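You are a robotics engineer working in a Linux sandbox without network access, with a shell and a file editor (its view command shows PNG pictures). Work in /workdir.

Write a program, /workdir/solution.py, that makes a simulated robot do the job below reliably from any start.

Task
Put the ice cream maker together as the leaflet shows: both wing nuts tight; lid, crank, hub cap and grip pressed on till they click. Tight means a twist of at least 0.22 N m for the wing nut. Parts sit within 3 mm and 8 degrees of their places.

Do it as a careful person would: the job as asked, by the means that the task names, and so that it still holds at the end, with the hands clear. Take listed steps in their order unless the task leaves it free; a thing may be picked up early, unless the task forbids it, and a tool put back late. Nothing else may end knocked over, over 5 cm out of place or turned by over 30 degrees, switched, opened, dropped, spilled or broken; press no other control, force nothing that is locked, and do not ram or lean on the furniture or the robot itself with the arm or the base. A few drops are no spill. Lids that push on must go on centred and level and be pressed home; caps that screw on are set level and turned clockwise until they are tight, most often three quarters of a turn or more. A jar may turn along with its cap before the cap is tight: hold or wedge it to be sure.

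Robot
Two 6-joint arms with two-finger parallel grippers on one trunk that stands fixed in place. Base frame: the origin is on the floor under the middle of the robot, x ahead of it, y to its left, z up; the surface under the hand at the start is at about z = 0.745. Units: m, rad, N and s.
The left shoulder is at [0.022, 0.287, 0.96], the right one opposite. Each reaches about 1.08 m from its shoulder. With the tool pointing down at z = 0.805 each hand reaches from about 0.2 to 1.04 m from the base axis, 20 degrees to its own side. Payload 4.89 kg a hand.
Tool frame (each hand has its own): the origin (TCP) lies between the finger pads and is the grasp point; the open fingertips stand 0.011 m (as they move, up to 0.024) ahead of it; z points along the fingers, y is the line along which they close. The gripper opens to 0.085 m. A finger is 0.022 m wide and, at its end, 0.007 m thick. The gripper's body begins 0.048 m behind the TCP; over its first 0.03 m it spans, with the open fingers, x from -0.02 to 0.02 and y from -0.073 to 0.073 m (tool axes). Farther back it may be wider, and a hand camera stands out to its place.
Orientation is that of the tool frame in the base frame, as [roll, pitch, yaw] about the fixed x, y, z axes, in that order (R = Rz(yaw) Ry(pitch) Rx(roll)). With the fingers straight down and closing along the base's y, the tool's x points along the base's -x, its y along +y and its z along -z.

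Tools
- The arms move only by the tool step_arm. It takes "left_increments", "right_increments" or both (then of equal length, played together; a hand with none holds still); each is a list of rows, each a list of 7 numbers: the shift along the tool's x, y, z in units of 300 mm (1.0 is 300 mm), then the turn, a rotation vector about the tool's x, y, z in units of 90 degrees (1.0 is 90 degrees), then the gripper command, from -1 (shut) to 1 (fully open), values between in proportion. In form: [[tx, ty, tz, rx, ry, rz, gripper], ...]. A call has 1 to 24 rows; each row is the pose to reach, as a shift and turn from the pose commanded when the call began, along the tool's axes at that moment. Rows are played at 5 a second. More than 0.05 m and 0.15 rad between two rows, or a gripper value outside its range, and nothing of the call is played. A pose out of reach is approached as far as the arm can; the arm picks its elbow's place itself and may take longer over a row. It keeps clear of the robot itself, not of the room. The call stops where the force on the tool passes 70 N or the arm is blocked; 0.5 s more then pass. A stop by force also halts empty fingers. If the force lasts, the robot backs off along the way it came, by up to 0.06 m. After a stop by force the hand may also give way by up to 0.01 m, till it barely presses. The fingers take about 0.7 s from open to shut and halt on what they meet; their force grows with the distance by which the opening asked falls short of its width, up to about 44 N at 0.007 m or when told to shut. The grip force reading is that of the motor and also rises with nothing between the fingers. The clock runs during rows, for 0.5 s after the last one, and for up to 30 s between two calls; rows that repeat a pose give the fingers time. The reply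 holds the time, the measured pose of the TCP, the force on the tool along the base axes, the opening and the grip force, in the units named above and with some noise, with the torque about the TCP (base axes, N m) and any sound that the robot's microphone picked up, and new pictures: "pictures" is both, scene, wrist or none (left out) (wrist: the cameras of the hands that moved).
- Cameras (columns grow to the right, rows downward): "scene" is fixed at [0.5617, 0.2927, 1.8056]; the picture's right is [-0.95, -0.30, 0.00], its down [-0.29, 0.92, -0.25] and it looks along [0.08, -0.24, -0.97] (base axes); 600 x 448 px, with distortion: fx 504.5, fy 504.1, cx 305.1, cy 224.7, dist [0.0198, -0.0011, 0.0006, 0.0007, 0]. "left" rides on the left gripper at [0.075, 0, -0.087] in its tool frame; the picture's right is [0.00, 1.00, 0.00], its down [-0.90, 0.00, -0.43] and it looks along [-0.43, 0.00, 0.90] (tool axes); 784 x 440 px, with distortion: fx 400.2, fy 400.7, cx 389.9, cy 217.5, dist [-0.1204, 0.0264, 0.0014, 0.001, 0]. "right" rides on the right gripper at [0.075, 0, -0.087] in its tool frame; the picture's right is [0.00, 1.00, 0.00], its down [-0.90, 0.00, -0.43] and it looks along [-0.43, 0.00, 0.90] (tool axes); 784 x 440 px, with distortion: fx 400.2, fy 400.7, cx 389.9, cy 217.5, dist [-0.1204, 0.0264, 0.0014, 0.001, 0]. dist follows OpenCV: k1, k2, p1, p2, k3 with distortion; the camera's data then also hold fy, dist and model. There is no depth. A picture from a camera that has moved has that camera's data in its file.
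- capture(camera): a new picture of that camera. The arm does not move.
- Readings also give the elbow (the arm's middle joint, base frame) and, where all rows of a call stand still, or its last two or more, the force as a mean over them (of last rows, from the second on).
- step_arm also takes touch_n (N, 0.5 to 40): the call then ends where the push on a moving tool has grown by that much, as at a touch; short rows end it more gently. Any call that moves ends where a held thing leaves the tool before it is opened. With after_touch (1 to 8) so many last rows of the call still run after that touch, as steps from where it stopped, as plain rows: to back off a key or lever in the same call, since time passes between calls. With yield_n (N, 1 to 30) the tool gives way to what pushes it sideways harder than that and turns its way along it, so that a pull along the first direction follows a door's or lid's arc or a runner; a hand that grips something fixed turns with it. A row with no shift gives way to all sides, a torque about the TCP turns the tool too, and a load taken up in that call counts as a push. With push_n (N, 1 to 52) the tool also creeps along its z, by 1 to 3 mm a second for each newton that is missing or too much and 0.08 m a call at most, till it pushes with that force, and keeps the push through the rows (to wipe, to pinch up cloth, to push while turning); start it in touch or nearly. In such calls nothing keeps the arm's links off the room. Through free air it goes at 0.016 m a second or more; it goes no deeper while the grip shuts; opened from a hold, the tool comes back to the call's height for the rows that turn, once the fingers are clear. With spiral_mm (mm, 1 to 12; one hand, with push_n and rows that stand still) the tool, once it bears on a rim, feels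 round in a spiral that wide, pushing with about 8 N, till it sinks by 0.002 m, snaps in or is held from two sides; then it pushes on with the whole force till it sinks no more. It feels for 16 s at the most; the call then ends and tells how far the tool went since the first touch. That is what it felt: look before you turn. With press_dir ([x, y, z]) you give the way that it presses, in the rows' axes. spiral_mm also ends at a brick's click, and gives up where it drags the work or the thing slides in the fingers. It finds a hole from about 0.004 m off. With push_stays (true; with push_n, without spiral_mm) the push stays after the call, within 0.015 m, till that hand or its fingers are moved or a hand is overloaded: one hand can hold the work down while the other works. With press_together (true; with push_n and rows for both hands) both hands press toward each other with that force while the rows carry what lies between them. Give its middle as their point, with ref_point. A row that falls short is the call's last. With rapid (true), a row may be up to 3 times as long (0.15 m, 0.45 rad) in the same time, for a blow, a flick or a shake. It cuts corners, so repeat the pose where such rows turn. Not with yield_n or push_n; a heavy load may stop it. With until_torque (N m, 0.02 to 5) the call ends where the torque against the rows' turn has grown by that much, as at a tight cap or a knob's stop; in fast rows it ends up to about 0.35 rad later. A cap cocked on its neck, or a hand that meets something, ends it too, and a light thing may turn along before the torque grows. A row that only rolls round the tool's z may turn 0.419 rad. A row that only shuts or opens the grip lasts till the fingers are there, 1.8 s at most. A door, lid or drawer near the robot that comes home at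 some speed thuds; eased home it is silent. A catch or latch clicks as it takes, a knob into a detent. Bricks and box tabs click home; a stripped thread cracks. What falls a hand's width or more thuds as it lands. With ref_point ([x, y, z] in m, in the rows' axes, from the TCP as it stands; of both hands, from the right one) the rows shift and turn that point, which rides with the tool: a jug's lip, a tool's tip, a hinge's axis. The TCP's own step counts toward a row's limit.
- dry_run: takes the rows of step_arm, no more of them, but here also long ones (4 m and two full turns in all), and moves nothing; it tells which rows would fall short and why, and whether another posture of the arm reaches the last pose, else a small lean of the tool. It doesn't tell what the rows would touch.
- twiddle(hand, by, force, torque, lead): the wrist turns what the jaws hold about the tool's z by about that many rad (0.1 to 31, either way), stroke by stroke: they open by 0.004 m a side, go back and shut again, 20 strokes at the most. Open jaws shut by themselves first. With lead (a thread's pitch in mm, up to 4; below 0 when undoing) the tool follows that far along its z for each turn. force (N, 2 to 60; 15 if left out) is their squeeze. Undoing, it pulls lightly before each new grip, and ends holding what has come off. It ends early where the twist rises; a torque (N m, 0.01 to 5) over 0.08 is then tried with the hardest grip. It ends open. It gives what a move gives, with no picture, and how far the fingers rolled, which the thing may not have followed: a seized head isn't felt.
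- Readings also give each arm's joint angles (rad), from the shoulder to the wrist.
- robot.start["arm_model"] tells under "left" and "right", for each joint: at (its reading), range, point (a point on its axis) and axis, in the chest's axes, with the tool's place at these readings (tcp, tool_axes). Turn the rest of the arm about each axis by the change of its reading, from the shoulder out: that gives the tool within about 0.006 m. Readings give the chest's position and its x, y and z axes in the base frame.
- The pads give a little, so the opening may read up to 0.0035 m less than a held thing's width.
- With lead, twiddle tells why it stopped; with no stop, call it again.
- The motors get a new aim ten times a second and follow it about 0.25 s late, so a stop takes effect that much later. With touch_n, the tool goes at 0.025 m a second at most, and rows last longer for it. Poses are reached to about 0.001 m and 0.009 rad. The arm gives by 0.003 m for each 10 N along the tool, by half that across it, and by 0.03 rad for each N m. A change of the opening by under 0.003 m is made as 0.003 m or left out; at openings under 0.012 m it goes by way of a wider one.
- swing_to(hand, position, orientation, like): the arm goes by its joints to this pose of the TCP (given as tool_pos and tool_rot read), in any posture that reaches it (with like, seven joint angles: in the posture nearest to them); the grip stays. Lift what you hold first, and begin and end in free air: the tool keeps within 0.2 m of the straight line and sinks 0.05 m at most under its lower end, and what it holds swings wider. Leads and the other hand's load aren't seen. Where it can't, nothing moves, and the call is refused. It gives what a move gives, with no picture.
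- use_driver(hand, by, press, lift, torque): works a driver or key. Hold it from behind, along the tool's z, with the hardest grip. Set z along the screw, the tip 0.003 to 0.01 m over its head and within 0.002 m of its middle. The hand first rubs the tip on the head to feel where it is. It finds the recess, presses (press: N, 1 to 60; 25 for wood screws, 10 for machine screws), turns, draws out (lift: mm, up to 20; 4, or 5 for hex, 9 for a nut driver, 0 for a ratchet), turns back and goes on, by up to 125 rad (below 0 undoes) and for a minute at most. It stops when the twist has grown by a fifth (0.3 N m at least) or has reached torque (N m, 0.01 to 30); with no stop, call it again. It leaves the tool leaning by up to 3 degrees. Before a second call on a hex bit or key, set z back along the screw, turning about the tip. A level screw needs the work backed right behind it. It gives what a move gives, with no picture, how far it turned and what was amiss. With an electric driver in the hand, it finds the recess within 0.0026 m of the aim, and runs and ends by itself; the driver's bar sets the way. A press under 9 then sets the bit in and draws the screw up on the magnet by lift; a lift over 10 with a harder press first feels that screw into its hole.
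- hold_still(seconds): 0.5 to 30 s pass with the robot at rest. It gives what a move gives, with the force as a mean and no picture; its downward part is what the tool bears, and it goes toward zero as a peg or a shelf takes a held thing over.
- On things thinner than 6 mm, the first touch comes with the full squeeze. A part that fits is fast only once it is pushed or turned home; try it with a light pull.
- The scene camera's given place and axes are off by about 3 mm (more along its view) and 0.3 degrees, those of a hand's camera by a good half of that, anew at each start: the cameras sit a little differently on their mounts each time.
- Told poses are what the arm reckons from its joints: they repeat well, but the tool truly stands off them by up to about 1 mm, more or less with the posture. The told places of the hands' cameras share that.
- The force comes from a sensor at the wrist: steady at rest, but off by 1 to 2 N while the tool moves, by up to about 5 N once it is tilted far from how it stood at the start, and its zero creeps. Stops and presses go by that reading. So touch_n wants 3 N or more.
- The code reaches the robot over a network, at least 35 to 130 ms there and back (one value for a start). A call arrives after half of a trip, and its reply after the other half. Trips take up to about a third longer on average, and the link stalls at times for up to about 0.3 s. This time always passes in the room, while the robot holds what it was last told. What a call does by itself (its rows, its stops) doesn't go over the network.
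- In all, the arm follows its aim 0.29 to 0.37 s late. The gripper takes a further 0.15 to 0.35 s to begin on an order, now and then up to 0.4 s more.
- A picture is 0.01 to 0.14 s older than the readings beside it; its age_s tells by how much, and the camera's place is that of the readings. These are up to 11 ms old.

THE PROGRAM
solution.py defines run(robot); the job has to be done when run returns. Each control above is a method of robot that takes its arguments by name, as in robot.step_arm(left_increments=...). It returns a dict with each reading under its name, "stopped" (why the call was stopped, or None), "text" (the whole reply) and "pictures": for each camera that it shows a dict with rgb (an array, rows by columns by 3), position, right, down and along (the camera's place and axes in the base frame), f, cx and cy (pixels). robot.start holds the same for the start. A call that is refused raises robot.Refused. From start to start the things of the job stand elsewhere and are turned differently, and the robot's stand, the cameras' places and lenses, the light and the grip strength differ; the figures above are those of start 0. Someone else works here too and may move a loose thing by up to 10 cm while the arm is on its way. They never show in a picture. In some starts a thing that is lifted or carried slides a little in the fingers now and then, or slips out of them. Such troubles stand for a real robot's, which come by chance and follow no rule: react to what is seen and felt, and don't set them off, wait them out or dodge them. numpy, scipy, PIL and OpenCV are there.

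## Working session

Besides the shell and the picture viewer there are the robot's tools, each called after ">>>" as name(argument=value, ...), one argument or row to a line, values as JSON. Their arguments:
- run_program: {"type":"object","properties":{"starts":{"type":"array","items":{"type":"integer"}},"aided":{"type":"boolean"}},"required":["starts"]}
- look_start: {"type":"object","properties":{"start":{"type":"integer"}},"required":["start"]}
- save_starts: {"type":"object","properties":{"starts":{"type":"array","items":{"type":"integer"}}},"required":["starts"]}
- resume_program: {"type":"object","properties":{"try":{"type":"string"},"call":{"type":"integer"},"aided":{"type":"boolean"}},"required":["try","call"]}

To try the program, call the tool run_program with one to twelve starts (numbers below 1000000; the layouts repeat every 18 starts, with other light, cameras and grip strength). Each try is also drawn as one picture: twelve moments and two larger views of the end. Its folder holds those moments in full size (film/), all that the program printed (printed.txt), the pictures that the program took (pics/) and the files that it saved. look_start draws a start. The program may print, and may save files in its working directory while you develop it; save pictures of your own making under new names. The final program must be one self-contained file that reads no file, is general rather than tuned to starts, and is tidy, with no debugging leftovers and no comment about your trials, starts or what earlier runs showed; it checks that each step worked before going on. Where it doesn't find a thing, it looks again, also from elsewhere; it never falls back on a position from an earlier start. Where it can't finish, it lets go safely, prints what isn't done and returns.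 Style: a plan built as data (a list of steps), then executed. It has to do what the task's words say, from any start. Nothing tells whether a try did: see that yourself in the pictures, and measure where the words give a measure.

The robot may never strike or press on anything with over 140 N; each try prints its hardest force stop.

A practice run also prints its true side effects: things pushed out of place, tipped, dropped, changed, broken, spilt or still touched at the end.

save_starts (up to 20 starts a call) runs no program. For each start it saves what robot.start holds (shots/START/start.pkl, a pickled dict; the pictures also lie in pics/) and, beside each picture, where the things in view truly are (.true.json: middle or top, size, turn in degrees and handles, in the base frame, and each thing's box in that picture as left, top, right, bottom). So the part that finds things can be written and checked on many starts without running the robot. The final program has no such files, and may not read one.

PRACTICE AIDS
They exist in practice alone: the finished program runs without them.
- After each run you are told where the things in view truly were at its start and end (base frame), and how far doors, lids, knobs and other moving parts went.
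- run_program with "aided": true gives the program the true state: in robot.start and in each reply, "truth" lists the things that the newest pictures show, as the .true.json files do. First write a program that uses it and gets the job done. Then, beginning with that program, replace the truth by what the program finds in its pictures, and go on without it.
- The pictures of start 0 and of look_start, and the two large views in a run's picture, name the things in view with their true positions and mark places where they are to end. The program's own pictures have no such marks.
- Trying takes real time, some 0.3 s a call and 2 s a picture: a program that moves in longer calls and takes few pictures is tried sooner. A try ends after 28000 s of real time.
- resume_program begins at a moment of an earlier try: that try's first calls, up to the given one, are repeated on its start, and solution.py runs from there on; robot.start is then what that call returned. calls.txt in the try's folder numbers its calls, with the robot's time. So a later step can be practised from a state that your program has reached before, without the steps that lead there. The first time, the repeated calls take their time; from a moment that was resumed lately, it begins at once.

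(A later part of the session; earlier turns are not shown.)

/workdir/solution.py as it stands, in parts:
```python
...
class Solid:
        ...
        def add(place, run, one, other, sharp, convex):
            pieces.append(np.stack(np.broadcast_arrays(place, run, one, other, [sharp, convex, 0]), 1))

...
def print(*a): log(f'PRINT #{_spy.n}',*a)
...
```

```bash
cd /workdir; dev/build.sh; cat src/a_base.py; sed -n 1,150p src/b_shapes.py; awk 'length>125' solution.py | wc -l; awk 'length>120' solution.py | wc -l; python -m pyflakes solution.py 2>&1 | head
```

```text
2189 solution.py
"""Put the ice cream maker together as its leaflet shows.

The hand cameras find every part by fitting its shape to the edges in several
pictures. A part that lies wrongly is stood up first. Then it is picked up,
measured again in the fingers, put in its place by sight and touch, and
checked. The job is the list PLAN near the end of this file.
"""
import contextlib
import copy
import functools
import itertools
from dataclasses import dataclass, replace

import cv2
import numpy as np
from scipy.ndimage import maximum_filter1d
from scipy.spatial import ConvexHull
from scipy.spatial.transform import Rotation

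# ---------------------------------------------------------------- geometry

MM = 0.001
X, Y, Z = np.eye(3)


def unit(v):
    v = np.asarray(v, float)
    return v / np.maximum(np.linalg.norm(v, axis=-1, keepdims=True), 1e-12)


def norm(v):
    return np.linalg.norm(v, axis=-1)


def pose(rot=np.eye(3), at=(0, 0, 0)):
    out = np.eye(4)
    out[:3, :3], out[:3, 3] = rot, at
    return out


def shift(*xyz):
    return pose(at=np.ravel(xyz))


def turn(axis, degrees):
    return pose(Rotation.from_rotvec(unit(axis) * np.radians(degrees)).as_matrix())


def inv(p):
    return pose(p[:3, :3].T, -p[:3, :3].T @ p[:3, 3])


def rigid(p):
    """The pose, rid of rounding errors."""
    left, _, right = np.linalg.svd(p[:3, :3])
    return pose(left @ right, p[:3, 3])


def carry(p, points):
    """The points, moved by a pose or by each of a stack of poses."""
    return points @ np.swapaxes(p[..., :3, :3], -1, -2) + p[..., None, :3, 3]


def rotvec(p):
    return Rotation.from_matrix(p[..., :3, :3]).as_rotvec()


def angle(a, b):
    return np.degrees(np.arccos(np.clip(unit(a) @ unit(b), -1, 1)))


def tilt(p):
    return angle(p[:3, 2], Z)


def heading(v):
    return np.degrees(np.arctan2(v[1], v[0]))


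def level(p):
    """The pose, stood exactly upright."""
    return shift(p[:3, 3]) @ turn(Z, heading(p[:3, 0]))


def swing(a, b):
    """The shortest turn that takes direction a to direction b."""
    axis = np.cross(a, b)
    if norm(axis) < 1e-9:
        axis = np.cross(a, X if abs(unit(a)[0]) < 0.9 else Y)
    return turn(axis, angle(a, b))


def about(point, p):
    """The turn p, made about a point."""
    return shift(point) @ p @ shift(-np.asarray(point))


def blend(a, b, shares):
    """Poses on the straight way from a to b."""
    shares = np.atleast_1d(shares)[:, None]
    out = np.tile(np.eye(4), (len(shares), 1, 1))
    out[:, :3, :3] = a[:3, :3] @ Rotation.from_rotvec(shares * rotvec(inv(a) @ b)).as_matrix()
    out[:, :3, 3] = a[:3, 3] + shares * (b[:3, 3] - a[:3, 3])
    return out


def gap(a, b):
    """Distance and angle in degrees between two poses."""
    return norm(a[:3, 3] - b[:3, 3]), np.degrees(norm(rotvec(inv(a) @ b)))


# ---------------------------------------------------------------- shapes

def corners_of(points):
    return points[ConvexHull(points).vertices]


class Solid:
    """An outline in mm, spun about z or, if depth is given, drawn along z.

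    Further outlines are holes. step is the spacing of the points on it.
    """

    def __init__(self, *outlines, depth=None, at=np.eye(4), step=1.5):
        self.loops = []
        for k, outline in enumerate(outlines):
            loop = np.array(outline, float) * MM
            area = cv2.contourArea(np.float32(loop / MM), oriented=True)
            self.loops.append(loop if (area > 0) == (k == 0) else loop[::-1])
        self.depth = None if depth is None else np.array(depth) * MM
        self.at, self.back, self.step = at, inv(at), step * MM
        loops = self.loops if depth else [self.loops[0], self.loops[0] * (-1, 1)]
        self.cell = max(0.15 * MM, np.ptp(loops[0], axis=0).max() / 600)
        self.corner = np.vstack(loops).min(0) - 20 * MM
        size = (np.ptp(np.vstack(loops), axis=0) + 40 * MM) / self.cell
        full = np.zeros(size.astype(int)[::-1], np.uint8)
        for k, loop in enumerate(loops):
            corners = np.int32(np.round((loop - self.corner) / self.cell * 16))
            cv2.fillPoly(full, [corners], int(k == 0 or not depth), shift=4)
        self.table = self.cell * (cv2.distanceTransform(1 - full, cv2.DIST_L2, 5)
                                  - cv2.distanceTransform(full, cv2.DIST_L2, 5) + full)

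    def flat_distance(self, flat):
        cells = (flat - self.corner) / self.cell
        near = np.clip(cells, 0, np.array(self.table.shape[::-1]) - 1)
        index = (near + 0.5).astype(int)
        return self.table[index[:, 1], index[:, 0]] + norm(cells - near) * self.cell

    def distance(self, points):
        p = carry(self.back, points)
        if self.depth is None:
            return self.flat_distance(np.c_[np.hypot(p[:, 0], p[:, 1]), p[:, 2]])
        a = self.flat_distance(p[:, :2])
        b = np.maximum(self.depth[0] - p[:, 2], p[:, 2] - self.depth[1])
        return np.where((a > 0) & (b > 0), np.hypot(a, b), np.maximum(a, b))

    def sweep(self, flat, stations, vector=False):
        """Points or vectors of the outline, taken to these angles or depths."""
        if self.depth is None:
            return np.c_[flat[0] * np.cos(stations), flat[0] * np.sin(stations), flat[1] + 0 * stations]
        return np.c_[np.tile(flat, (len(stations), 1)), stations * (not vector)]

    def stations(self, flat, least=1):
        """Even stations along the sweep, and the length between two."""
        low, high = (0, 2 * np.pi) if self.depth is None else self.depth
        length = (high - low) * (flat[0] if self.depth is None else 1)
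        count = max(least, int(np.ceil(length / self.step)))
        return low + (high - low) * (np.arange(count) + 0.5) / count, length / count

    def sides(self):
        """Each side of the outline: start, run, normal, the normal before it, points on it."""
        for loop in self.loops:
            runs = np.roll(loop, -1, 0) - loop
            normals = unit(runs[:, ::-1] * (1, -1))
            for start, run, normal, before in zip(loop, runs, normals, np.roll(normals, 1, 0)):
                count = int(np.ceil(norm(run) / self.step))
                yield start, run / count, normal, before, start + run * (np.arange(count)[:, None] + 0.5) / count

    def edges(self):
        """Pieces of edge: place, run, the normals at both sides, whether sharp, whether convex."""
        pieces = []

        def add(place, run, one, other, sharp, convex):
            pieces.append(np.stack(np.broadcast_arrays(place, run, one, other, [sharp, convex, 0]), 1))

        for start, run, normal, before, points in self.sides():
            if self.depth is not None or start[0] > 0:
                where, length = self.stations(start, 1 if self.depth is not None else 16)
                way = Z if self.depth is not None else self.sweep((1, 0), where + np.pi / 2)
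                add(self.sweep(start, where), way * length, self.sweep(before, where, True),
                    self.sweep(normal, where, True), normal @ before < 0.75, before @ run < 0)
            for point in points:
                if self.depth is not None:
                    add(self.sweep(point, self.depth), np.r_[run, 0], np.r_[normal, 0], [-Z, Z], True, True)
                elif point[0] > 0 and normal[0] > 0.1:
                    where = np.linspace(0, 2 * np.pi, 36, endpoint=False)
                    add(self.sweep(point, where), self.sweep(run, where), self.sweep(normal, where - np.pi / 36),
                        self.sweep(normal, where + np.pi / 36), False, True)
        out = np.concatenate(pieces)
        out[:, :4] = out[:, :4] @ self.at[:3, :3].T
        out[:, 0] += self.at[:3, 3]
        return out

    def hull(self):
        return corners_of(self.skin)

    def skin(self):
        """Points all over the surface."""
        out = []
        for start, _, _, _, points in self.sides():
            for point in [start, *points]:
                where = self.stations(point)[0]
                out.append(self.sweep(point, where if self.depth is None else np.r_[where[1:-1], self.depth]))
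        if self.depth is not None:
            low, high = self.loops[0].min(0), self.loops[0].max(0)
            grid = np.mgrid[low[0]:high[0]:2 * self.step, low[1]:high[1]:2 * self.step].reshape(2, -1).T
            out += [self.sweep(point, self.depth) for point in grid[self.flat_distance(grid) < -self.step]]
        return carry(self.at, np.vstack(out))


class Shape:
    """Several solids as one thing."""

    def __init__(self, *solids):
        self.solids = solids
        self.skin = np.vstack([solid.skin for solid in solids])
        self.low, self.high = self.skin.min(0), self.skin.max(0)
        self.middle = (self.low + self.high) / 2
        self.radius = norm(self.skin - self.middle).max()

    def edges(self):
        out = []
        for solid in self.solids:
            edges = solid.edges()
            for other in self.solids:
                if other is not solid:
                    edges = edges[other.distance(edges[:, 0]) > 0.3 * MM]
            out.append(edges)
        return np.concatenate(out)

    def hull(self):
        return corners_of(self.skin)

    @functools.lru_cache(maxsize=None)
    def outposts(self, count):
        """A few points of the hull, as far from each other as can be."""
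        chosen = [self.hull[np.argmax(norm(self.hull - self.middle))]]
        while len(chosen) < count:
            chosen.append(self.hull[np.argmax(norm(self.hull[:, None] - chosen).min(1))])
        return np.array(chosen)

    def distance(self, points, far=0.05):
        """Signed distance of points in the shape's frame; beyond far it is only a lower bound."""
        out = norm(np.maximum(np.maximum(self.low - points, points - self.high), 0))
        near = out <= far
8
22
python3.13: No module named pyflakes
```

```bash
cd /workdir; cat src/d_search.py
```

```text
# ---------------------------------------------------------------- finding things

TABLE, BOARD = 0.745, 0.755
EDGE_POINTS, FACE_POINTS, RING_POINTS = 56, 20, 16
SIGHTS = np.array([[np.sqrt(1 - z * z) * np.cos(2.4 * k), np.sqrt(1 - z * z) * np.sin(2.4 * k), z]
                   for k, z in enumerate(np.linspace(-0.995, 0.995, 160))])


@dataclass(eq=False)
class Thing:
    name: str
    shape: Shape
    colours: tuple
    alike: int  # at how many turns about its z it looks the same; 0 if it is round
    pinches: tuple = ()  # where the fingers can take it; the first is the one to fit it by
    plain: float = 0.42  # the share of its edges that must show before a fit is believed
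    pose: np.ndarray = None  # None while its place isn't known
    fitted: np.ndarray = None  # its pose in the tub's frame, once it sits in the ice cream maker

    @property
    def loose(self):
        return bool(self.pinches)

    @property
    def middle(self):
        return carry(self.pose, self.shape.middle[None])[0]

    def attitudes(self):
        """Turns that sample all the ways in which it can lie."""
        step = 18 if self.loose else 6
        spins = np.arange(0, -360 / self.alike, -step) if self.alike else [0]
        angles = [(yaw, lean, spin) for lean in range(0, 181 if self.loose else 1, step) for spin in spins
                  for yaw in np.linspace(0, 360, 1 + int(360 / step * np.sin(np.radians(lean))), endpoint=False)]
        return Rotation.from_euler("ZYZ", angles, degrees=True).as_matrix()


@functools.lru_cache(maxsize=None)
def sketch(shape, sight):
    """A shape from one of the SIGHTS, as points about its middle with a run and a weight each.

    They lie on its edges, then on its faces, then in a ring just outside it.
    """
    toward = SIGHTS[sight]
    points, across, _, lengths = outline(shape, shape.middle + (0.3 + shape.radius) * toward, 3 * EDGE_POINTS)
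    edges = np.c_[points, np.cross(across, toward), lengths * len(points) / EDGE_POINTS]
    plane = swing(Z, toward)[:3, :2]
    flat = shape.skin @ plane
    cells = np.int32((flat - flat.min(0)) / shape.radius * 12) @ (1, 100)
    order = np.lexsort((-shape.skin @ toward, cells))
    front = np.random.default_rng(0).permutation(order[np.r_[True, np.diff(cells[order]) > 0]])
    faces = np.c_[shape.skin[front], np.zeros((len(front), 3)), np.full(len(front), len(front) * shape.radius / 120)]
    corners = shape.skin[ConvexHull(flat).vertices]
    runs = np.roll(corners, -1, 0) - corners
    summed = np.r_[0, np.cumsum(norm(runs @ plane))]
    marks = np.interp((np.arange(RING_POINTS) + 0.5) * summed[-1] / RING_POINTS, summed, np.arange(len(summed)))
    sides = marks.astype(int)
    ring = (corners[sides] + (marks - sides)[:, None] * runs[sides]
            + (0.08 * shape.radius + 3 * MM) * unit(np.cross(runs[sides], toward)))
    out = np.vstack([edges[np.linspace(0, len(edges) - 1, EDGE_POINTS).astype(int)],
                     faces[np.arange(FACE_POINTS) % len(faces)] / (1, 1, 1, 1, 1, 1, FACE_POINTS),
                     np.c_[ring, np.zeros((RING_POINTS, 3)), np.full(RING_POINTS, summed[-1] / RING_POINTS)]])
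    out[:, :3] -= shape.middle
    return np.float32(out)


def level_grid(low, high, cell, height):
    x, y = np.meshgrid(np.arange(low[0], high[0], cell), np.arange(low[1], high[1], cell))
    return np.stack([x, y, np.full_like(x, height)], -1)


class Patch:
    """What a view shows round a point, laid on a level grid: the edges of a thing's colour, by direction."""

    WAYS = 12

    def __init__(self, view, thing, centre, tint, free):
        self.view, self.shape, self.eye = view, thing.shape, np.float32(view.eye[:3, 3])
        self.cell = np.clip(self.shape.radius / 30, 0.7 * MM, 2 * MM + self.shape.radius / 150)
        half = 1.7 * self.shape.radius + 0.012
        self.corner = np.float32(centre - (half, half, 0))
        grid = level_grid(centre - half, centre + half, self.cell, centre[2])
        spacing = self.cell * view.focal[0] / norm(centre - self.eye)
        soft = cv2.GaussianBlur(view.rgb, (0, 0), max(0.3, 0.45 * spacing))
        rgb, tint, free = view.flatten(grid, soft, tint, free)
        self.in_sight = free[len(free) // 3:-len(free) // 3, len(free) // 3:-len(free) // 3].mean()
        gx, gy = slopes_of(rgb)
        xx, yy, xy = np.sum(gx * gx, 2), np.sum(gy * gy, 2), np.sum(gx * gy, 2)
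        slope, way = np.sqrt(xx + yy), np.arctan2(2 * xy, xx - yy) / 2
        cells = np.float32(np.indices(slope.shape)[::-1].transpose(1, 2, 0))
        step = np.stack([np.cos(way), np.sin(way)], -1)
        ridge = np.all([slope >= cv2.remap(slope, cells + k * step, None, cv2.INTER_LINEAR) for k in (-1, 1)], 0)
        self.tint, self.free = cv2.blur(tint, (3, 3)), free > 0.9
        self.edges = ridge * clearness(slope, 0) * (0.25 + 0.75 * cv2.dilate(self.tint, np.ones((5, 5)))) * self.free
        off = (way[None] * self.WAYS / np.pi - np.arange(self.WAYS)[:, None, None]) % self.WAYS
        self.off = np.minimum(off, self.WAYS - off)

    def spread(self, blur):
        """Set how far (m) from an edge a point still counts."""
        cells = max(blur / self.cell, 0.8)
        out = np.float32(self.edges * np.exp(-0.5 * (self.off / (0.7 + cells / 6)) ** 2))
        for axis in (1, 2):
            out = functools.reduce(np.maximum, (np.roll(out, k, axis) * np.float32(np.exp(-0.5 * (k / cells) ** 2))
                                                for k in range(-int(2 * cells + 1), int(2 * cells + 2))))
        self.gain = np.float32(self.free * np.vstack([out - 0.22, [self.tint - 0.3, np.minimum(0.4 - self.tint, 0)]]))
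        self.gain[:, [0, -1]] = self.gain[:, :, [0, -1]] = 0

    def score(self, turns, middles, offsets=((0, 0),)):
        """How well the shape's edges are borne out, for each pose and each level offset."""
        turns, middles = np.float32(turns), np.float32(middles)
        sights, index = np.unique(np.argmax(((self.eye - middles)[:, None] @ turns)[:, 0] @ SIGHTS.T, 1),
                                  return_inverse=True)
        drawn = np.array([sketch(self.shape, sight) for sight in sights])[index]
        rays = drawn[..., :3] @ turns.transpose(0, 2, 1) + (middles - self.eye)[:, None]
        runs = drawn[..., 3:6] @ turns.transpose(0, 2, 1)
        slant = rays[..., :2] / np.minimum(rays[..., 2:], -1e-3)
        runs = runs[..., :2] - slant * runs[..., 2:]
        ways = np.int32(np.round(np.arctan2(runs[..., 0], -runs[..., 1]) * self.WAYS / np.pi)) % self.WAYS
        ways[:, EDGE_POINTS:] = self.WAYS + np.repeat([0, 1], [FACE_POINTS, RING_POINTS])
        cells = np.int32((slant * (self.corner[2] - self.eye[2]) + (self.eye - self.corner)[:2]) / self.cell + 0.5)
        rows, columns = self.free.shape
        return np.stack([np.einsum("ij,ij->i", drawn[..., 6], self.gain[
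            ways, np.clip(cells[..., 1] + dy, 0, rows - 1), np.clip(cells[..., 0] + dx, 0, columns - 1)])
            for dx, dy in np.int32(np.round(np.divide(offsets, self.cell)))], 1)


def distinct(thing, turns, middles, scores, count, apart):
    """The best poses that differ from each other by a share of the thing's size."""
    chosen, scores = [], scores.copy()
    while len(chosen) < count and np.isfinite(scores.max()):
        k = np.argmax(scores)
        chosen.append(k)
        same = norm(middles - middles[k]) / thing.shape.radius + norm(turns[:, :, 2] - turns[k, :, 2]) < apart
        if thing.alike:
            same &= np.abs(turns[:, :, 0] @ turns[k, :, 0]) > np.cos(apart)
        scores[same] = -np.inf
    return chosen


def guesses(thing, patches, centre, floors, room, count=6):
    """The poses near a point that fit the patches best, each with its score."""
    shape, chance = thing.shape, np.random.default_rng(0)
    size = min(shape.radius, 0.1)

    def sunk(turns, middles):
        """What a pose loses for reaching into the table or other things."""
        points = (shape.outposts(24) - shape.middle) @ turns.transpose(0, 2, 1) + middles[:, None]
        depth = -room.distance(points, [thing], far=0).min(1)
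        return thing.loose * len(patches) * 0.3 * size * np.maximum(0, depth / MM - 2 - 20 * size)

    turns = thing.attitudes()
    heights = -((shape.hull - shape.middle) @ turns[:, 2].T).min(0)
    middles = np.vstack([np.c_[np.tile(centre[:2], (len(turns), 1)), floor + heights] for floor in floors])
    turns = np.tile(turns, (len(floors), 1, 1))
    offsets = np.mgrid[-3:4, -3:4].reshape(2, -1).T * (0.15 * shape.radius + MM)
    for patch in patches:
        patch.spread(0.13 * size + MM)
    scores = sum(patch.score(turns, middles, offsets) for patch in patches)
    middles[:, :2] += offsets[scores.argmax(1)]
    scores = scores.max(1) - 0.5 * sunk(turns, middles)
    upright = np.argmax(scores - 9 * (turns[:, 2, 2] < 0.99))
    chosen = [upright, *distinct(thing, turns, middles, scores, 23, 0.4)]
    turns, middles = turns[chosen], middles[chosen]
    for scale in (1, 0.6, 0.36, 0.2):
        for patch in patches:
            patch.spread(0.1 * size * scale + 0.5 * MM)
        for _ in range(2):
            jolts = chance.normal(size=(len(turns), 40, 6)) * scale * (1, 1, 1, 1, 1, 0.6)
            jolts[:, 0] = jolts[0, :, :2] = 0
            jolts[..., [0, 1, 5]] *= thing.loose
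            spins = Rotation.from_rotvec(0.12 * size / shape.radius * jolts[..., :3].reshape(-1, 3)).as_matrix()
            turns = spins @ np.repeat(turns, 40, 0)
            middles = (middles[:, None] + 0.07 * size * jolts[..., 3:]).reshape(-1, 3)
            scores = sum(patch.score(turns, middles)[:, 0] for patch in patches) - sunk(turns, middles)
            best = np.arange(0, len(scores), 40) + scores.reshape(-1, 40).argmax(1)
            turns, middles, scores = turns[best], middles[best], scores[best]
    return [(scores[k] / len(patches), pose(turns[k], middles[k]) @ shift(-shape.middle))
            for k in {0, *distinct(thing, turns, middles, scores, count, 0.3)} if scores[k] > 0]


class Room:
    """What is known of the table and the things on it."""

    def __init__(self, things):
        self.things = things
        self.top = None  # points round the rim of the table top

    def bodies(self, skip=()):
        return [(thing.shape, thing.pose) for thing in self.things if thing.pose is not None and thing not in skip]

    def distance(self, points, skip=(), far=0.05):
        return np.minimum(points[..., 2] - TABLE, distance_to(self.bodies(skip), points, far))

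    def find_table(self, views):
        grid = level_grid((0.2, -1.1), (1.6, 1.1), 0.005, TABLE)
        wood, seen = np.sum([view.flatten(grid, view.colour(["table"]) * view.uncovered([]), view.uncovered([]))
                             for view in views], 0)
        wood = cv2.morphologyEx(np.uint8(cv2.blur(wood / (seen + 0.1), (3, 3)) > 0.5), cv2.MORPH_OPEN, np.ones((3, 3)))
        _, labels, stats, _ = cv2.connectedComponentsWithStats(cv2.morphologyEx(wood, cv2.MORPH_CLOSE, np.ones((13, 13))))
        points = grid[labels == 1 + np.argmax(stats[1:, cv2.CC_STAT_AREA])]
        corners = points[ConvexHull(points[:, :2]).vertices]
        rim = np.vstack([np.linspace(a, b, 8) for a, b in zip(corners, np.roll(corners, 1, 0))])
        self.top = rim - 6 * MM * unit(rim - rim.mean(0))

    def spots(self, thing, views, tints, frees, count):
        """Points over the table where most of the thing's colour is seen."""
        shape = thing.shape
        cell = max(shape.radius / 10, 3 * MM)
        votes, grids = [], []
        tops = np.arange(0.015, shape.high[2] + 0.02, 0.05) if thing.loose else [min(shape.high[2] * 0.7, 0.1)]
        for height in tops:
            grid = level_grid(self.top.min(0), self.top.max(0), cell, TABLE + height)
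            total, weight = 0, 0.3
            for view, tint, free in zip(views, tints, frees):
                laid = np.dstack(view.flatten(grid, cv2.blur(tint * free, (3, 3)), free))
                inner, outer = (cv2.GaussianBlur(laid, (0, 0), k * shape.radius / cell) for k in (0.45, 1.2))
                stands_out = inner[..., 0] / (inner[..., 1] + 0.05) - outer[..., 0] / (outer[..., 1] + 0.05)
                total, weight = total + inner[..., 1] * np.sqrt(np.maximum(stands_out, 0)), weight + inner[..., 1]
            votes.append(total / weight)
            grids.append(grid)
        votes, points, out = np.ravel(votes), np.reshape(grids, (-1, 3)), []
        while len(out) < count and votes.max() > 0.08:
            out.append(points[np.argmax(votes)])
            votes[norm((points - out[-1])[:, :2]) < shape.radius] = 0
        return out

    def fits_in(self, thing, at):
        """Whether a thing could lie so: on the table, and not inside another."""
        points = carry(at, thing.shape.skin[::len(thing.shape.skin) // 200 + 1])
        middle = tuple(np.float32(points.mean(0)[:2]))
        sunk = self.distance(points, [thing]) < -3 * MM - 0.03 * thing.shape.radius
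        return cv2.pointPolygonTest(np.float32(self.top[:, :2]), middle, False) > 0 and sunk.mean() < 0.08

    def search(self, thing, views, near=None, tries=3):
        """The best fit of a thing in these views, near a point or anywhere on the table, and its score."""
        others = self.bodies([thing] + [other for other in self.things if thing.loose and "board" in other.colours])
        tints = [view.colour(thing.colours) * view.cover([self.top]) for view in views]
        frees = [view.uncovered(others) for view in views]
        floors = (TABLE, BOARD) if thing.loose else (TABLE,)
        found = []
        for spot in [near] if near is not None else self.spots(thing, views, tints, frees, tries):
            centre = np.r_[spot[:2], TABLE + 0.005 + thing.shape.middle[2] * 0.8]
            patches = [Patch(view, thing, centre, tint, free) for view, tint, free in zip(views, tints, frees)]
            patches.sort(key=lambda patch: -patch.in_sight / norm(patch.eye - centre))
            patches = [patch for patch in patches[:4] if patch.in_sight > 0.2]
            if patches:
                found += [(score, at, [patch.view for patch in patches])
                          for score, at in guesses(thing, patches, centre, floors, self) if self.fits_in(thing, at)]
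        found.sort(key=lambda guess: -guess[0])
        give = (5, 5, 5, 10, 10, 10) if thing.loose else (8, 8, 1, 0.1, 0.1, 5)
        fits = [(score, refine(thing.shape, at, seen_in, self.bodies([thing]), give, blurs=(2.5, 1.5, 1, 0.8)))
                for score, at, seen_in in found[:7] if score > 0.6 * found[0][0]]
        return max([(score * fit.share ** 2, fit) for score, fit in fits], key=lambda pair: pair[0], default=(0, None))

    def polish(self, thing, at, views):
        """The closest fit near a pose; one that stands level is preferred where it fits as well."""
        shape, bodies, chance = thing.shape, self.bodies([thing]), np.random.default_rng(0)
        best = refine(shape, at, views, bodies, (4, 4, 4, 6, 6, 6), blurs=(3, 2, 1.3, 0.8))
        for jolt in chance.normal(size=(5, 6)):
            middle = carry(best.pose, shape.middle[None])[0]
            start = shift(1.2 * MM * jolt[:3]) @ about(middle, turn(jolt[3:], 3)) @ best.pose
            fit = refine(shape, start, views, bodies, (4, 4, 4, 6, 6, 6), blurs=(2.5, 1.5, 1, 0.8))
            best = max(best, fit, key=lambda fit: fit.share)
        if shape is BRIDGE and tilt(best.pose) > 90:
            best.pose = best.pose @ about(shape.middle, turn(X, 180))
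        if tilt(best.pose) < 12:
            start = about(carry(best.pose, shape.middle[None])[0], swing(best.pose[:3, 2], Z)) @ best.pose
            flat = refine(shape, start, views, bodies, (4, 4, 3, 0.003, 0.003, 6), blurs=(3, 2, 1.3, 1, 0.8))
            best = flat if flat.share > best.share - 0.04 else best
        over = self.distance(carry(best.pose, shape.skin), [thing]).min()
        if -4 * MM < over < 2 * MM:
            best.pose = shift(0, 0, -over / 2) @ best.pose
        return best

    def inside(self, point):
        """How far a point is from the table's edge."""
        return cv2.pointPolygonTest(np.float32(self.top[:, :2]), tuple(point[:2]), True)

    def is_flat(self, points, thing):
        """Whether sets of points all lie on one bare surface, but for this thing."""
        return np.abs(self.distance(points + 0.012 * Z, [thing]) - 0.012).max(-1) < 3 * MM

    def free_spots(self, thing, radius):
        """Points on the table or a board with flat, empty room all round."""
        disc = np.c_[np.vstack([circle(radius * k, count=16) for k in (1, 0.66, 0.33)]), np.zeros(48)]
        grid = np.vstack([level_grid((0.5, -0.5), (0.9, 0.55), 0.025, floor).reshape(-1, 3) for floor in (TABLE, BOARD)])
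        flat = grid[self.is_flat(grid[:, None] + disc, thing)]
        return flat[[self.inside(point) > thing.shape.radius + 0.07 for point in flat]]

    def survey(self, groups, views, tries=3):
        """Find the things of each group; of those that look alike, the plainest is taken first."""
        for group in groups:
            missing = [thing for thing in group if thing.pose is None and thing.fitted is None]
            while missing:
                results = [self.search(thing, views, tries=tries) for thing in missing]
                best = np.argmax([score for score, _ in results])
                thing, fit = missing.pop(best), results[best][1]
                if fit:
                    thing.pose = fit.pose


def label_side(at, views, bodies):
    """The tub's pose, turned so that its pale label is on its -y side."""
    around = np.radians([-15, -8, 0, 8, 15])
    normals = np.c_[np.sin(around), -np.cos(around), 0 * around]
    points = np.array([(71.5 + 0.08 * z) * normals + z * Z for z in (45, 55, 65)]) * MM
    blues = [], []
    for (k, half), view in itertools.product(enumerate(HALF_TURNS), views):
        places = carry(at @ half, points)
        facing = np.sum(unit(view.eye[:3, 3] - places) @ (at @ half)[:3, :3] * normals, -1)
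        seen = (facing > 0.3) & view.sees(places.reshape(-1, 3), bodies).reshape(facing.shape)
        if seen.sum() > 5:
            blue = view.flatten(places, view.rgb)[0][..., 2]
            blues[k].append(np.median(blue[seen]) / np.median(view.rgb[..., 2]))
    return at @ HALF_TURNS[np.argmax([np.median(side) if side else 0.32 for side in blues])]
```

```bash
cd /workdir; cat dev/slips.py; grep -l "slipped" runs/0[23]*/log.txt | wc -l; ls -d runs/0[23]*/log.txt | wc -l; grep -h "slipped" runs/0[123]*/log.txt | sed -E 's/PRINT #[0-9]+ //; s/:.*//' | sort | uniq -c
```

```text
import re,glob,numpy as np
for f in sorted(glob.glob('runs/0[12]*_start*/log.txt')):
    L=open(f).read().split('\n'); tub=None; took=None
    for i,l in enumerate(L):
        m=re.search(r'^survey.*tub=\[\s*([-\d.]+)\s+([-\d.]+)',l)
        if m: tub=np.array([float(m[1]),float(m[2])])
        if l.startswith(' took'):
            m=re.search(r't=([\d.]+).*p=\[(.*?)\]',L[i-1]); took=(float(m[1]),np.array(m[2].split(),float)) if m else None
        if 'slipped' in l and 'PRINT' in l and took and tub is not None:
            m=re.search(r't=([\d.]+).*p=\[(.*?)\]',L[i-1])
            if m:
                p=np.array(m[2].split(),float)
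                print(f[5:-8],l.split(':')[0].split()[-1],f"dt={float(m[1])-took[0]:.1f} moved={np.linalg.norm((p-took[1])[:2]):.0f} up={p[2]-took[1][2]:.0f} to_tub={np.linalg.norm(p[:2]-tub):.0f} of {np.linalg.norm(took[1][:2]-tub):.0f}",L[i-1][-50:].strip()[-38:])
20
63
      3 PRINT bridge
      1 PRINT can
      1 PRINT lid
      4 bridge
      6 bushing
      2 can
      6 crank
      1 dasher
      9 first wing nut
      3 grip
      3 hub cap
      5 lid
      6 second wing nut
```

```bash
cd /workdir; sed -i "s#runs/0\[12\]\*#runs/0[234]*#" dev/slips.py; python dev/slips.py | cut -c1-100
```

```text
020_start55 bushing dt=1.3 moved=0 up=35 to_tub=224 of 225 e held thing left the tool; the comman
020_start55 bushing dt=1.5 moved=0 up=35 to_tub=225 of 225 e held thing left the tool; the comman
020_start59 lid dt=1.7 moved=0 up=35 to_tub=439 of 439 e held thing left the tool; the comman
020_start59 crank dt=1.5 moved=0 up=35 to_tub=2 of 3 e held thing left the tool; the comman
021_start75 cap dt=5.9 moved=165 up=244 to_tub=256 of 421 t the tool; the comm {'heard': 'thud'}
021_start76 bridge dt=6.1 moved=113 up=216 to_tub=208 of 321 t the tool; the comm {'heard': 'thud'}
021_start80 can dt=7.7 moved=311 up=183 to_tub=95 of 405 the tool; the comman {'heard': 'thud'}
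021_start85 nut dt=1.0 moved=1 up=17 to_tub=259 of 259 he held thing left the tool; the comma
022_start92 bridge dt=3.6 moved=60 up=35 to_tub=247 of 307 he held thing left the tool; the comma
022_start92 nut dt=5.4 moved=38 up=25 to_tub=206 of 175 the held thing left the tool; the comm
022_start92 nut dt=1.6 moved=0 up=35 to_tub=205 of 205 he held thing left the tool; the comma
022_start92 nut dt=1.6 moved=1 up=35 to_tub=208 of 208 he held thing left the tool; the comma
022_start92 nut dt=1.4 moved=0 up=35 to_tub=209 of 209 he held thing left the tool; the comma
023_start101 lid dt=1.4 moved=0 up=35 to_tub=413 of 412 e held thing left the tool; the comman
023_start101 lid dt=4.5 moved=162 up=44 to_tub=245 of 407 e held thing left the tool; the comman
023_start101 bridge dt=1.3 moved=0 up=34 to_tub=225 of 225 e held thing left the tool; the comman
023_start101 crank dt=3.7 moved=34 up=80 to_tub=171 of 205 he held thing left the tool; the comma
023_start101 grip dt=1.8 moved=0 up=34 to_tub=284 of 284 he held thing left the tool; the comma
024_start111 crank dt=3.9 moved=37 up=106 to_tub=165 of 202 he held thing left the tool; the comma
024_start111 crank dt=1.9 moved=1 up=35 to_tub=200 of 201 he held thing left the tool; the comma
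024_start111 grip dt=5.0 moved=82 up=38 to_tub=281 of 354 the held thing left the tool; the comm
024_start122 can dt=1.6 moved=1 up=35 to_tub=364 of 364 e held thing left the tool; the comman
024_start122 crank dt=1.6 moved=0 up=35 to_tub=244 of 244 he held thing left the tool; the comma
025_start120 nut dt=3.1 moved=38 up=55 to_tub=209 of 246 he held thing left the tool; the comma
025_start124 bushing dt=1.5 moved=0 up=36 to_tub=444 of 444 e held thing left the tool; the comman
025_start124 cap dt=4.0 moved=89 up=35 to_tub=359 of 448 he held thing left the tool; the comma
025_start127 lid dt=4.5 moved=148 up=45 to_tub=284 of 433 e held thing left the tool; the comman
028_start128 nut dt=199.7 moved=302 up=146 to_tub=94 of 208 e held thing left the tool; the comman
028_start128 cap dt=6.6 moved=250 up=140 to_tub=174 of 424 t the tool; the comm {'heard': 'thud'}
028_start130 bridge dt=1.4 moved=0 up=34 to_tub=318 of 318 he held thing left the tool; the comma
028_start132 nut dt=3.8 moved=50 up=118 to_tub=179 of 229 he held thing left the tool; the comma
028_start137 lid dt=1.3 moved=1 up=35 to_tub=411 of 412 e held thing left the tool; the comman
028_start137 crank dt=4.5 moved=132 up=72 to_tub=266 of 247 the held thing left the tool; the comm
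028_start139 nut dt=9.7 moved=187 up=8 to_tub=249 of 259 he held thing left the tool; the comma
029_start151 bushing dt=1.5 moved=0 up=35 to_tub=230 of 231 e held thing left the tool; the comman
029_start151 nut dt=4.0 moved=82 up=29 to_tub=277 of 298 he held thing left the tool; the comma
030_start134 bushing dt=4.2 moved=115 up=35 to_tub=235 of 350 e held thing left the tool; the comman
```

```bash
cd /workdir; awk 'length>120 {print FILENAME":"FNR": "$0}' src/*.py; python - <<'E'
import ast,re,collections
src=open('solution.py').read(); t=ast.parse(src)
words=collections.Counter(re.findall(r'[A-Za-z_]\w*',src))
names=set()
for n in ast.walk(t):
    if isinstance(n,(ast.FunctionDef,ast.ClassDef)): names.add(n.name)
    elif isinstance(n,ast.Name) and isinstance(n.ctx,ast.Store): names.add(n.id)
    elif isinstance(n,ast.Attribute) and isinstance(n.ctx,ast.Store): names.add(n.attr)
    elif isinstance(n,ast.alias): names.add(n.name)
    elif isinstance(n,ast.arg): names.add(n.arg)
print('once:',[n for n in names if words[n]<2])
for f in ast.walk(t):
    if isinstance(f,ast.FunctionDef):
        st={n.id for n in ast.walk(f) if isinstance(n,ast.Name) and isinstance(n.ctx,ast.Store)}|{a.arg for a in f.args.args}
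        ld={n.id for n in ast.walk(f) if isinstance(n,ast.Name) and isinstance(n.ctx,ast.Load)}
        if st-ld-{'_','self'}: print(f.name,st-ld-{'_','self'})
E
```

```text
src/b_shapes.py:205: CAP = Shape(Solid([(6.2, 0), (10.6, 0), (11, 1), (11, 10), (10, 12.7), (7.5, 16), (4, 17.6), (0, 18), (0, 10), (5.3, 10)]))
src/b_shapes.py:228:     Solid([(7.3, -6.5), (11.5, -6.5), (13, -11), (13, -42), (7.3, -42)], depth=(-7.5, 7.5), at=turn(Z, 90) @ UPRIGHT, step=4))
src/b_shapes.py:230:     Solid([(-20, -48), (20, -48), (40, -75), (40, -105), (-40, -105), (-40, -75)], depth=(-20, 20), at=SIDEWAYS, step=8),
src/d_search.py:200:         _, labels, stats, _ = cv2.connectedComponentsWithStats(cv2.morphologyEx(wood, cv2.MORPH_CLOSE, np.ones((13, 13))))
src/d_search.py:287:         grid = np.vstack([level_grid((0.5, -0.5), (0.9, 0.55), 0.025, floor).reshape(-1, 3) for floor in (TABLE, BOARD)])
src/e_arm.py:148:             if self.reaches(out) and self.is_clear(tool, out, room) and self.is_clear(out, self.raised(out, 1.05), room):
src/e_arm.py:153:         """The corners of the lowest way up, over and down to a pose that keeps clear of things; None if there is none."""
src/e_arm.py:313:                                              for solid, side in zip(pads.solids, (1, -1))]) for by in (-0.003, 0, 0.003)]
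src/f_grasp.py:198:         space = np.minimum(distance_to(room.bodies([thing]), column, 0.1), 0.1).sum() + 0.3 * min(room.inside(column[0]), 0.1)
src/g_job.py:8: WIGGLE = np.array([turn(Z, 50 * k)[:3, 0] * min(k, 48 - 2 * k) * 0.135 * MM for k in range(1, 25)])  # a spiral, out and in
src/g_job.py:25:          Thing("crank", CRANK, ("red",), 1, (Pinch((0, 0, 12), 26, 8, ALONG_Y, LEANS), Pinch((PIN_X, 0, 37), 7, 4, ALONG_X)))],
src/g_job.py:88:             hand.travel(hand.raised(shift(x + dx, 0.02 + y * hand.sign, 1.08 + dz) @ turn(Z, yaw * hand.sign) @ DOWN, 0))
src/g_job.py:149:                     views = views or self.use(hand).look_round(marks, 0.16 + thing.shape.radius, 3, skip=[thing], avoid=earlier)
src/g_job.py:192:                 fit = max(fit, *[self.fit_tub(views, offset) for offset in circle(0.008, count=6)], key=lambda f: f.share)
src/g_job.py:228:         starts = [shift(0, 0, up * MM) @ seat @ turn(Z, spin + more) for up in (0, 5, *step.ledges.values()) for more in spins]
src/g_job.py:253:         pivot = pose(np.c_[np.cross(tool[:3, 1], down), tool[:3, 1], down], carry(believed, np.array([hold.pinch.at]) * MM)[0])
src/g_job.py:256:         fits = [refine(thing.shape, pivot @ shift(0, 0, slid * MM) @ turn(Y, swung * np.sign(lever)) @ inv(pivot) @ believed,
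src/g_job.py:257:                        [bare], self.room.bodies(), (0.05, 0.05, 3, 0.02, 5 if thing.shape.radius > 0.04 else 0.02, 0.02), pivot)
src/g_job.py:344:         ways = [(hand, best_hold(hand, thing, choices, goals, costs, 0.03, None if last else suits)) for hand in self.hands]
src/g_job.py:348:         """Move a part to a free spot, and turn it as nearly upright as one hold allows; tells whether there is a way."""
src/g_job.py:551:             if (hand.resistance > 0.12 or hand.twist(min(left, 95), 8, until_torque=0.1, **options)) and self.tighten(hand):
src/g_job.py:661:     print("Not done: " + ", ".join(step.part for step in dict.fromkeys(left)) if left else "The ice cream maker is put together.")
once: ['attempt', 'numpy']
locate {'attempt'}
```

```bash
cd /workdir; cat src/c_vision.py
```

```text
# ---------------------------------------------------------------- vision

def camera_pose(picture):
    return rigid(pose(np.array([picture["right"], picture["down"], picture["along"]]).T, picture["position"]))


PALETTE = {
    "table": [(90, 52, 26), (98, 66, 44), (120, 72, 38), (136, 84, 48), (148, 98, 63), (159, 113, 80), (165, 104, 60),
              (181, 120, 72), (200, 145, 96), (185, 147, 111), (222, 176, 130)],
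    "board": [(100, 72, 42), (138, 104, 66), (166, 133, 88), (182, 152, 104), (197, 162, 111), (200, 171, 122),
              (216, 191, 143), (224, 207, 166)],
    "red": [(37, 4, 2), (59, 7, 3), (82, 14, 5), (120, 24, 14), (170, 40, 26), (178, 53, 39), (187, 69, 55),
            (197, 92, 77), (209, 131, 114), (215, 160, 145)],
    "brass": [(68, 28, 4), (84, 40, 4), (98, 52, 4), (116, 70, 12), (154, 104, 30), (198, 155, 58), (218, 198, 97),
              (232, 215, 130)],
    "steel": [(8, 7, 6), (22, 19, 16), (42, 30, 17), (54, 46, 38), (84, 66, 44), (112, 95, 78), (118, 107, 93),
              (156, 145, 132), (190, 181, 170), (225, 221, 215), (245, 243, 238)],
    "walnut": [(32, 10, 3), (47, 18, 5), (54, 28, 14), (69, 32, 12), (84, 42, 22), (100, 52, 26), (101, 58, 36),
               (116, 75, 53), (140, 100, 80)],
}


@functools.lru_cache(maxsize=None)
def colour_chances():
    """For each colour of the palette, a table by red, green and blue of how likely a pixel has it."""
    def tone(rgb):
        red, green, blue = np.log(np.float32(rgb) + 8).T
        return np.c_[(red - green) / 0.05, (green - blue) / 0.06, (red + green + blue) / 0.6]

    tones = tone(np.mgrid[1.5:256:4, 1.5:256:4, 1.5:256:4].reshape(3, -1).T)
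    near = {name: sum((1 + np.sum((tones - shade) ** 2, 1) / 8) ** -6 for shade in tone(shades))
            for name, shades in PALETTE.items()}
    total = sum(near.values())
    return {name: np.float32(value / total).reshape(64, 64, 64) for name, value in near.items()}


def slopes_of(rgb):
    """The relative change of each colour per pixel, to the right and downward."""
    level = cv2.GaussianBlur(rgb, (0, 0), 5) + 25
    return [cv2.Scharr(rgb, -1, dx, 1 - dx) / (32 * level) for dx in (1, 0)]


class View:
    """A picture, where it was taken from, and what rode in front of the camera."""

    def __init__(self, picture, eye, riders=(), tuning=(1.0, 0.0)):
        self.eye, self.riders, self.tuning = eye, list(riders), tuning
        self.rgb = cv2.GaussianBlur(np.float32(picture["rgb"]), (0, 0), 0.7)
        self.slopes = slopes_of(self.rgb)
        self.focal = np.array([picture["f"], picture.get("fy", picture["f"])])
        self.centre = np.array([picture["cx"], picture["cy"]])
        self.dist = picture.get("dist", np.zeros(5))
        self.size = np.array(self.rgb.shape[1::-1])

    def colour(self, names):
        """How likely each pixel has one of these colours."""
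        vivid, greener = self.tuning
        tones = np.log(self.rgb + 8) + np.float32([0, greener, 0])
        tones += (vivid - 1) * (tones - tones.mean(2, keepdims=True))
        index = tuple(np.moveaxis(np.uint8(np.clip(np.exp(tones) - 8, 0, 255)) // 4, -1, 0))
        return sum(colour_chances()[name] for name in names)[index]

    def cover(self, clouds):
        """The pixels that lie within any of these clouds of points."""
        out = np.zeros(self.size[::-1], np.uint8)
        for points in clouds:
            points = points[(points - self.eye[:3, 3]) @ self.eye[:3, 2] > 0.02]
            if len(points):
                cv2.fillConvexPoly(out, cv2.convexHull(np.int32(self.project(points))), 1)
        return out

    def uncovered(self, bodies):
        clouds = [carry(at, solid.hull + 0.08 * (shape.radius > 0.25) * (solid.hull - shape.middle))
                  for shape, at in self.riders + list(bodies) for solid in shape.solids]
        return np.float32(1 - cv2.dilate(self.cover(clouds), np.ones((7, 7))))

    def flatten(self, grid, *images):
        """Images of this view as they lie on a grid of points."""
        pixels = np.float32(self.project(grid))
        return [cv2.remap(image, pixels, None, cv2.INTER_LINEAR) for image in images]

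    def moved(self, by):
        out = copy.copy(self)
        out.eye, out.riders = by @ self.eye, [(shape, by @ at) for shape, at in self.riders]
        return out

    def project(self, points):
        p = (points - self.eye[:3, 3]) @ self.eye[:3, :3]
        x, y = np.clip(np.moveaxis(p[..., :2] / np.maximum(p[..., 2:], 1e-3), -1, 0), -2, 2)
        k1, k2, p1, p2, k3 = self.dist
        r = x * x + y * y
        return np.stack([x * k + 2 * p1 * x * y + p2 * (r + 2 * x * x),
                         y * k + 2 * p2 * x * y + p1 * (r + 2 * y * y)], -1) * self.focal + self.centre

    def frames(self, pixels, border=3):
        return ((pixels > border) & (pixels < self.size - 1 - border)).all(-1)

    def sees(self, points, bodies=()):
        """Which of the points lie in the picture with nothing before them."""
        seen = self.frames(self.project(points))
        if seen.any():
            seen[seen] = unhidden(points[seen], self.eye[:3, 3], self.riders + list(bodies))
        return seen


def balance(views):
    """Tune the colours of one camera's views to the palette, going by the table's wood."""
    red, green, blue = np.log(np.vstack([view.rgb[::4, ::4].reshape(-1, 3) for view in views]) + 8).T
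    light = (red + green + blue) / 3
    wood = (red - green > max(0.22, 0.75 * np.percentile(red - green, 85))) & (np.abs(light - 4.75) < 0.4)
    if wood.any():
        vivid = np.median((0.84 - 0.3 * (light - 4.75))[wood] / (red - blue)[wood].clip(0.1))
        greener = np.median((0.54 * red + 0.46 * blue - green)[wood])
        for view in views:
            view.tuning = float(np.clip(vivid, 0.7, 1.4)), float(np.clip(greener, -0.06, 0.06))


def unhidden(points, eye, bodies, depth=-0.2 * MM):
    """Whether the lines from the points to the eye keep out of the bodies."""
    free = np.ones(len(points), bool)
    for shape, at in bodies:
        start = carry(inv(at), points)
        line = carry(inv(at), eye[None]) - start
        line[line == 0] = 1e-9
        ends = np.sort([(shape.low - start) / line, (shape.high - start) / line], 0)
        enter, leave = np.maximum(ends[0].max(1), 0), np.minimum(ends[1].min(1), 1)
        ask = free & (enter < leave)
        if ask.any():
            count = int(np.clip(((leave - enter) * norm(line))[ask].max() / (1.5 * MM), 4, 60))
            shares = enter[ask, None] + (leave - enter)[ask, None] * (np.arange(count) + 0.5) / count
            probes = start[ask, None] + shares[..., None] * line[ask, None]
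            free[ask] = shape.distance(probes.reshape(-1, 3)).reshape(shares.shape).min(1) > depth
    return free


def outline(shape, eye, most):
    """Evenly spaced points on the edges that a shape shows to an eye, all in the shape's frame.

    Gives the points, the way across each edge, points just clear of the surface, and the length each stands for.
    """
    edges = shape.edges
    rays = unit(eye - edges[:, 0])
    facing = np.einsum("nij,nj->ni", edges[:, 2:4], rays) > 0
    rim = (facing[:, 0] != facing[:, 1]) & (edges[:, 4, 1] > 0)
    keep = rim | (facing.all(1) & (edges[:, 4, 0] > 0))
    edges, rays, rim = edges[keep], rays[keep], rim[keep]
    across = np.cross(rays, edges[:, 1])
    summed = np.cumsum(norm(across))
    count = min(most, len(edges))
    picks = np.searchsorted(summed, (np.arange(count) + 0.5) * summed[-1] / count)
    edges, across, rim = edges[picks], unit(across[picks]), rim[picks]
    outward = unit(edges[:, 2] + edges[:, 3])
    across *= np.where(np.sum(across * outward, 1) < 0, -1, 1)[:, None]
    probes = edges[:, 0] + 0.4 * MM * outward
    seen = unhidden(probes, eye, [(shape, np.eye(4))])
    return edges[seen, 0], across[seen], probes[seen], summed[-1] / count * np.where(rim[seen], 1, 0.6)


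class Contour:
    """The part of a posed shape's outline that is in sight in a view."""

    def __init__(self, shape, at, view, bodies=(), most=260):
        points, across, probes, lengths = outline(shape, carry(inv(at), view.eye[None, :3, 3])[0], most)
        seen = view.sees(carry(at, probes), bodies)
        self.seen = seen.mean() if len(seen) else 0
        self.points, self.across = carry(at, points[seen]), across[seen] @ at[:3, :3].T
        self.pixels = view.project(self.points)
        along = unit(view.project(self.points + 1e-4 * np.cross(self.across, unit(self.points - view.eye[:3, 3])))
                     - self.pixels)
        self.normals = along[:, ::-1] * (1, -1)
        self.scale = np.sum((view.project(self.points + 1e-4 * self.across) - self.pixels) * self.normals, 1) / 1e-4
        self.normals *= np.sign(self.scale)[:, None]
        self.scale = np.abs(self.scale)
        self.weight = self.scale * lengths[seen]

    def find_edges(self, view, reach):
        """Where edges cross each point's normal within reach (pixels), and how clear they are."""
        steps = np.arange(-np.ceil(reach) - 1, np.ceil(reach) + 2)
        where = np.float32(self.pixels[:, None] + steps[:, None] * self.normals[:, None])
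        gx, gy = (cv2.remap(slope, where, None, cv2.INTER_LINEAR) for slope in view.slopes)
        nx, ny = self.normals.T[:, :, None, None]
        slope, astray = norm(gx * nx + gy * ny), norm(gx * ny - gy * nx)[:, 1:-1]
        before, here, after = slope[:, :-2], slope[:, 1:-1], slope[:, 2:]
        peak = (here > before) & (here >= after)
        offsets = steps[1:-1] + peak * (after - before) / np.where(peak, 2 * (2 * here - before - after), 1)
        return offsets, peak * clearness(here, astray)


def clearness(slope, astray):
    """How surely a slope across an edge, with another along it, is that edge."""
    square = slope ** 2 + 1e-9
    return square / (square + FAINT ** 2) * (square / (square + astray ** 2)) ** 4


FAINT = 0.045  # relative change of colour per pixel that makes half an edge


@dataclass
class Fit:
    pose: np.ndarray
    shares: list  # for each view, the share of the expected edges that it shows
    seen: list  # for each view, the share of the shape that is in sight
    evidence: float

    @property
    def share(self):
        return np.average(self.shares, weights=np.add(self.seen, 1e-6))


def judge(shape, at, views, bodies=(), blur=0.9):
    shares, seen, evidence = [], [], 0
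    for view in views:
        contour = Contour(shape, at, view, bodies)
        seen.append(contour.seen)
        if len(contour.points) < 5:
            shares.append(0.0)
            continue
        offsets, clear = contour.find_edges(view, 3)
        hits = (clear * np.exp(-0.5 * (offsets / blur) ** 2)).max(1)
        shares.append(np.average(hits, weights=contour.weight))
        evidence += contour.weight @ (hits - 0.2)
    return Fit(at, shares, seen, evidence)


def refine(shape, start, views, bodies=(), give=(20, 20, 20, 30, 30, 30), axes=None, blurs=(4, 2.5, 1.5, 1, 0.8)):
    """Move a posed shape till its edges lie on those in the pictures.

    give is how far it may be off: mm along and degrees about the given axes.
    """
    axes = shift(carry(start, shape.middle[None])) if axes is None else rigid(axes)
    give = np.r_[np.array(give[:3]) * MM, np.radians(give[3:])]
    at = start = rigid(start)
    for blur in blurs:
        rows, offsets, clear, weight = [], [], [], []
        for view in views:
            contour = Contour(shape, at, view, bodies)
            if len(contour.points) >= 5:
                across, arms = contour.across @ axes[:3, :3], carry(inv(axes), contour.points)
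                rows.append(np.c_[across, np.cross(arms, across)] * contour.scale[:, None])
                found = contour.find_edges(view, 2.5 * blur + 1)
                offsets.append(found[0])
                clear.append(found[1])
                weight.append(contour.weight)
        if not rows:
            break
        rows, offsets, clear, weight = map(np.concatenate, (rows, offsets, clear, weight))
        so_far = inv(axes) @ at @ inv(start) @ axes
        so_far, step = np.r_[so_far[:3, 3], rotvec(so_far)], np.zeros(6)
        for _ in range(5):
            likely = clear * np.exp(-0.5 * ((offsets - (rows @ step)[:, None]) / blur) ** 2)
            total = likely.sum(1) + 1e-9
            trust = weight * total / (total + 0.25) / (3 * blur ** 2)
            aims = (likely * offsets).sum(1) / total
            step = np.linalg.solve(rows.T @ (rows * trust[:, None]) + np.diag(give ** -2.0),
                                   rows.T @ (aims * trust) - so_far / give ** 2)
        at = axes @ pose(Rotation.from_rotvec(step[3:]).as_matrix(), step[:3]) @ inv(axes) @ at
    return judge(shape, at, views, bodies)
```

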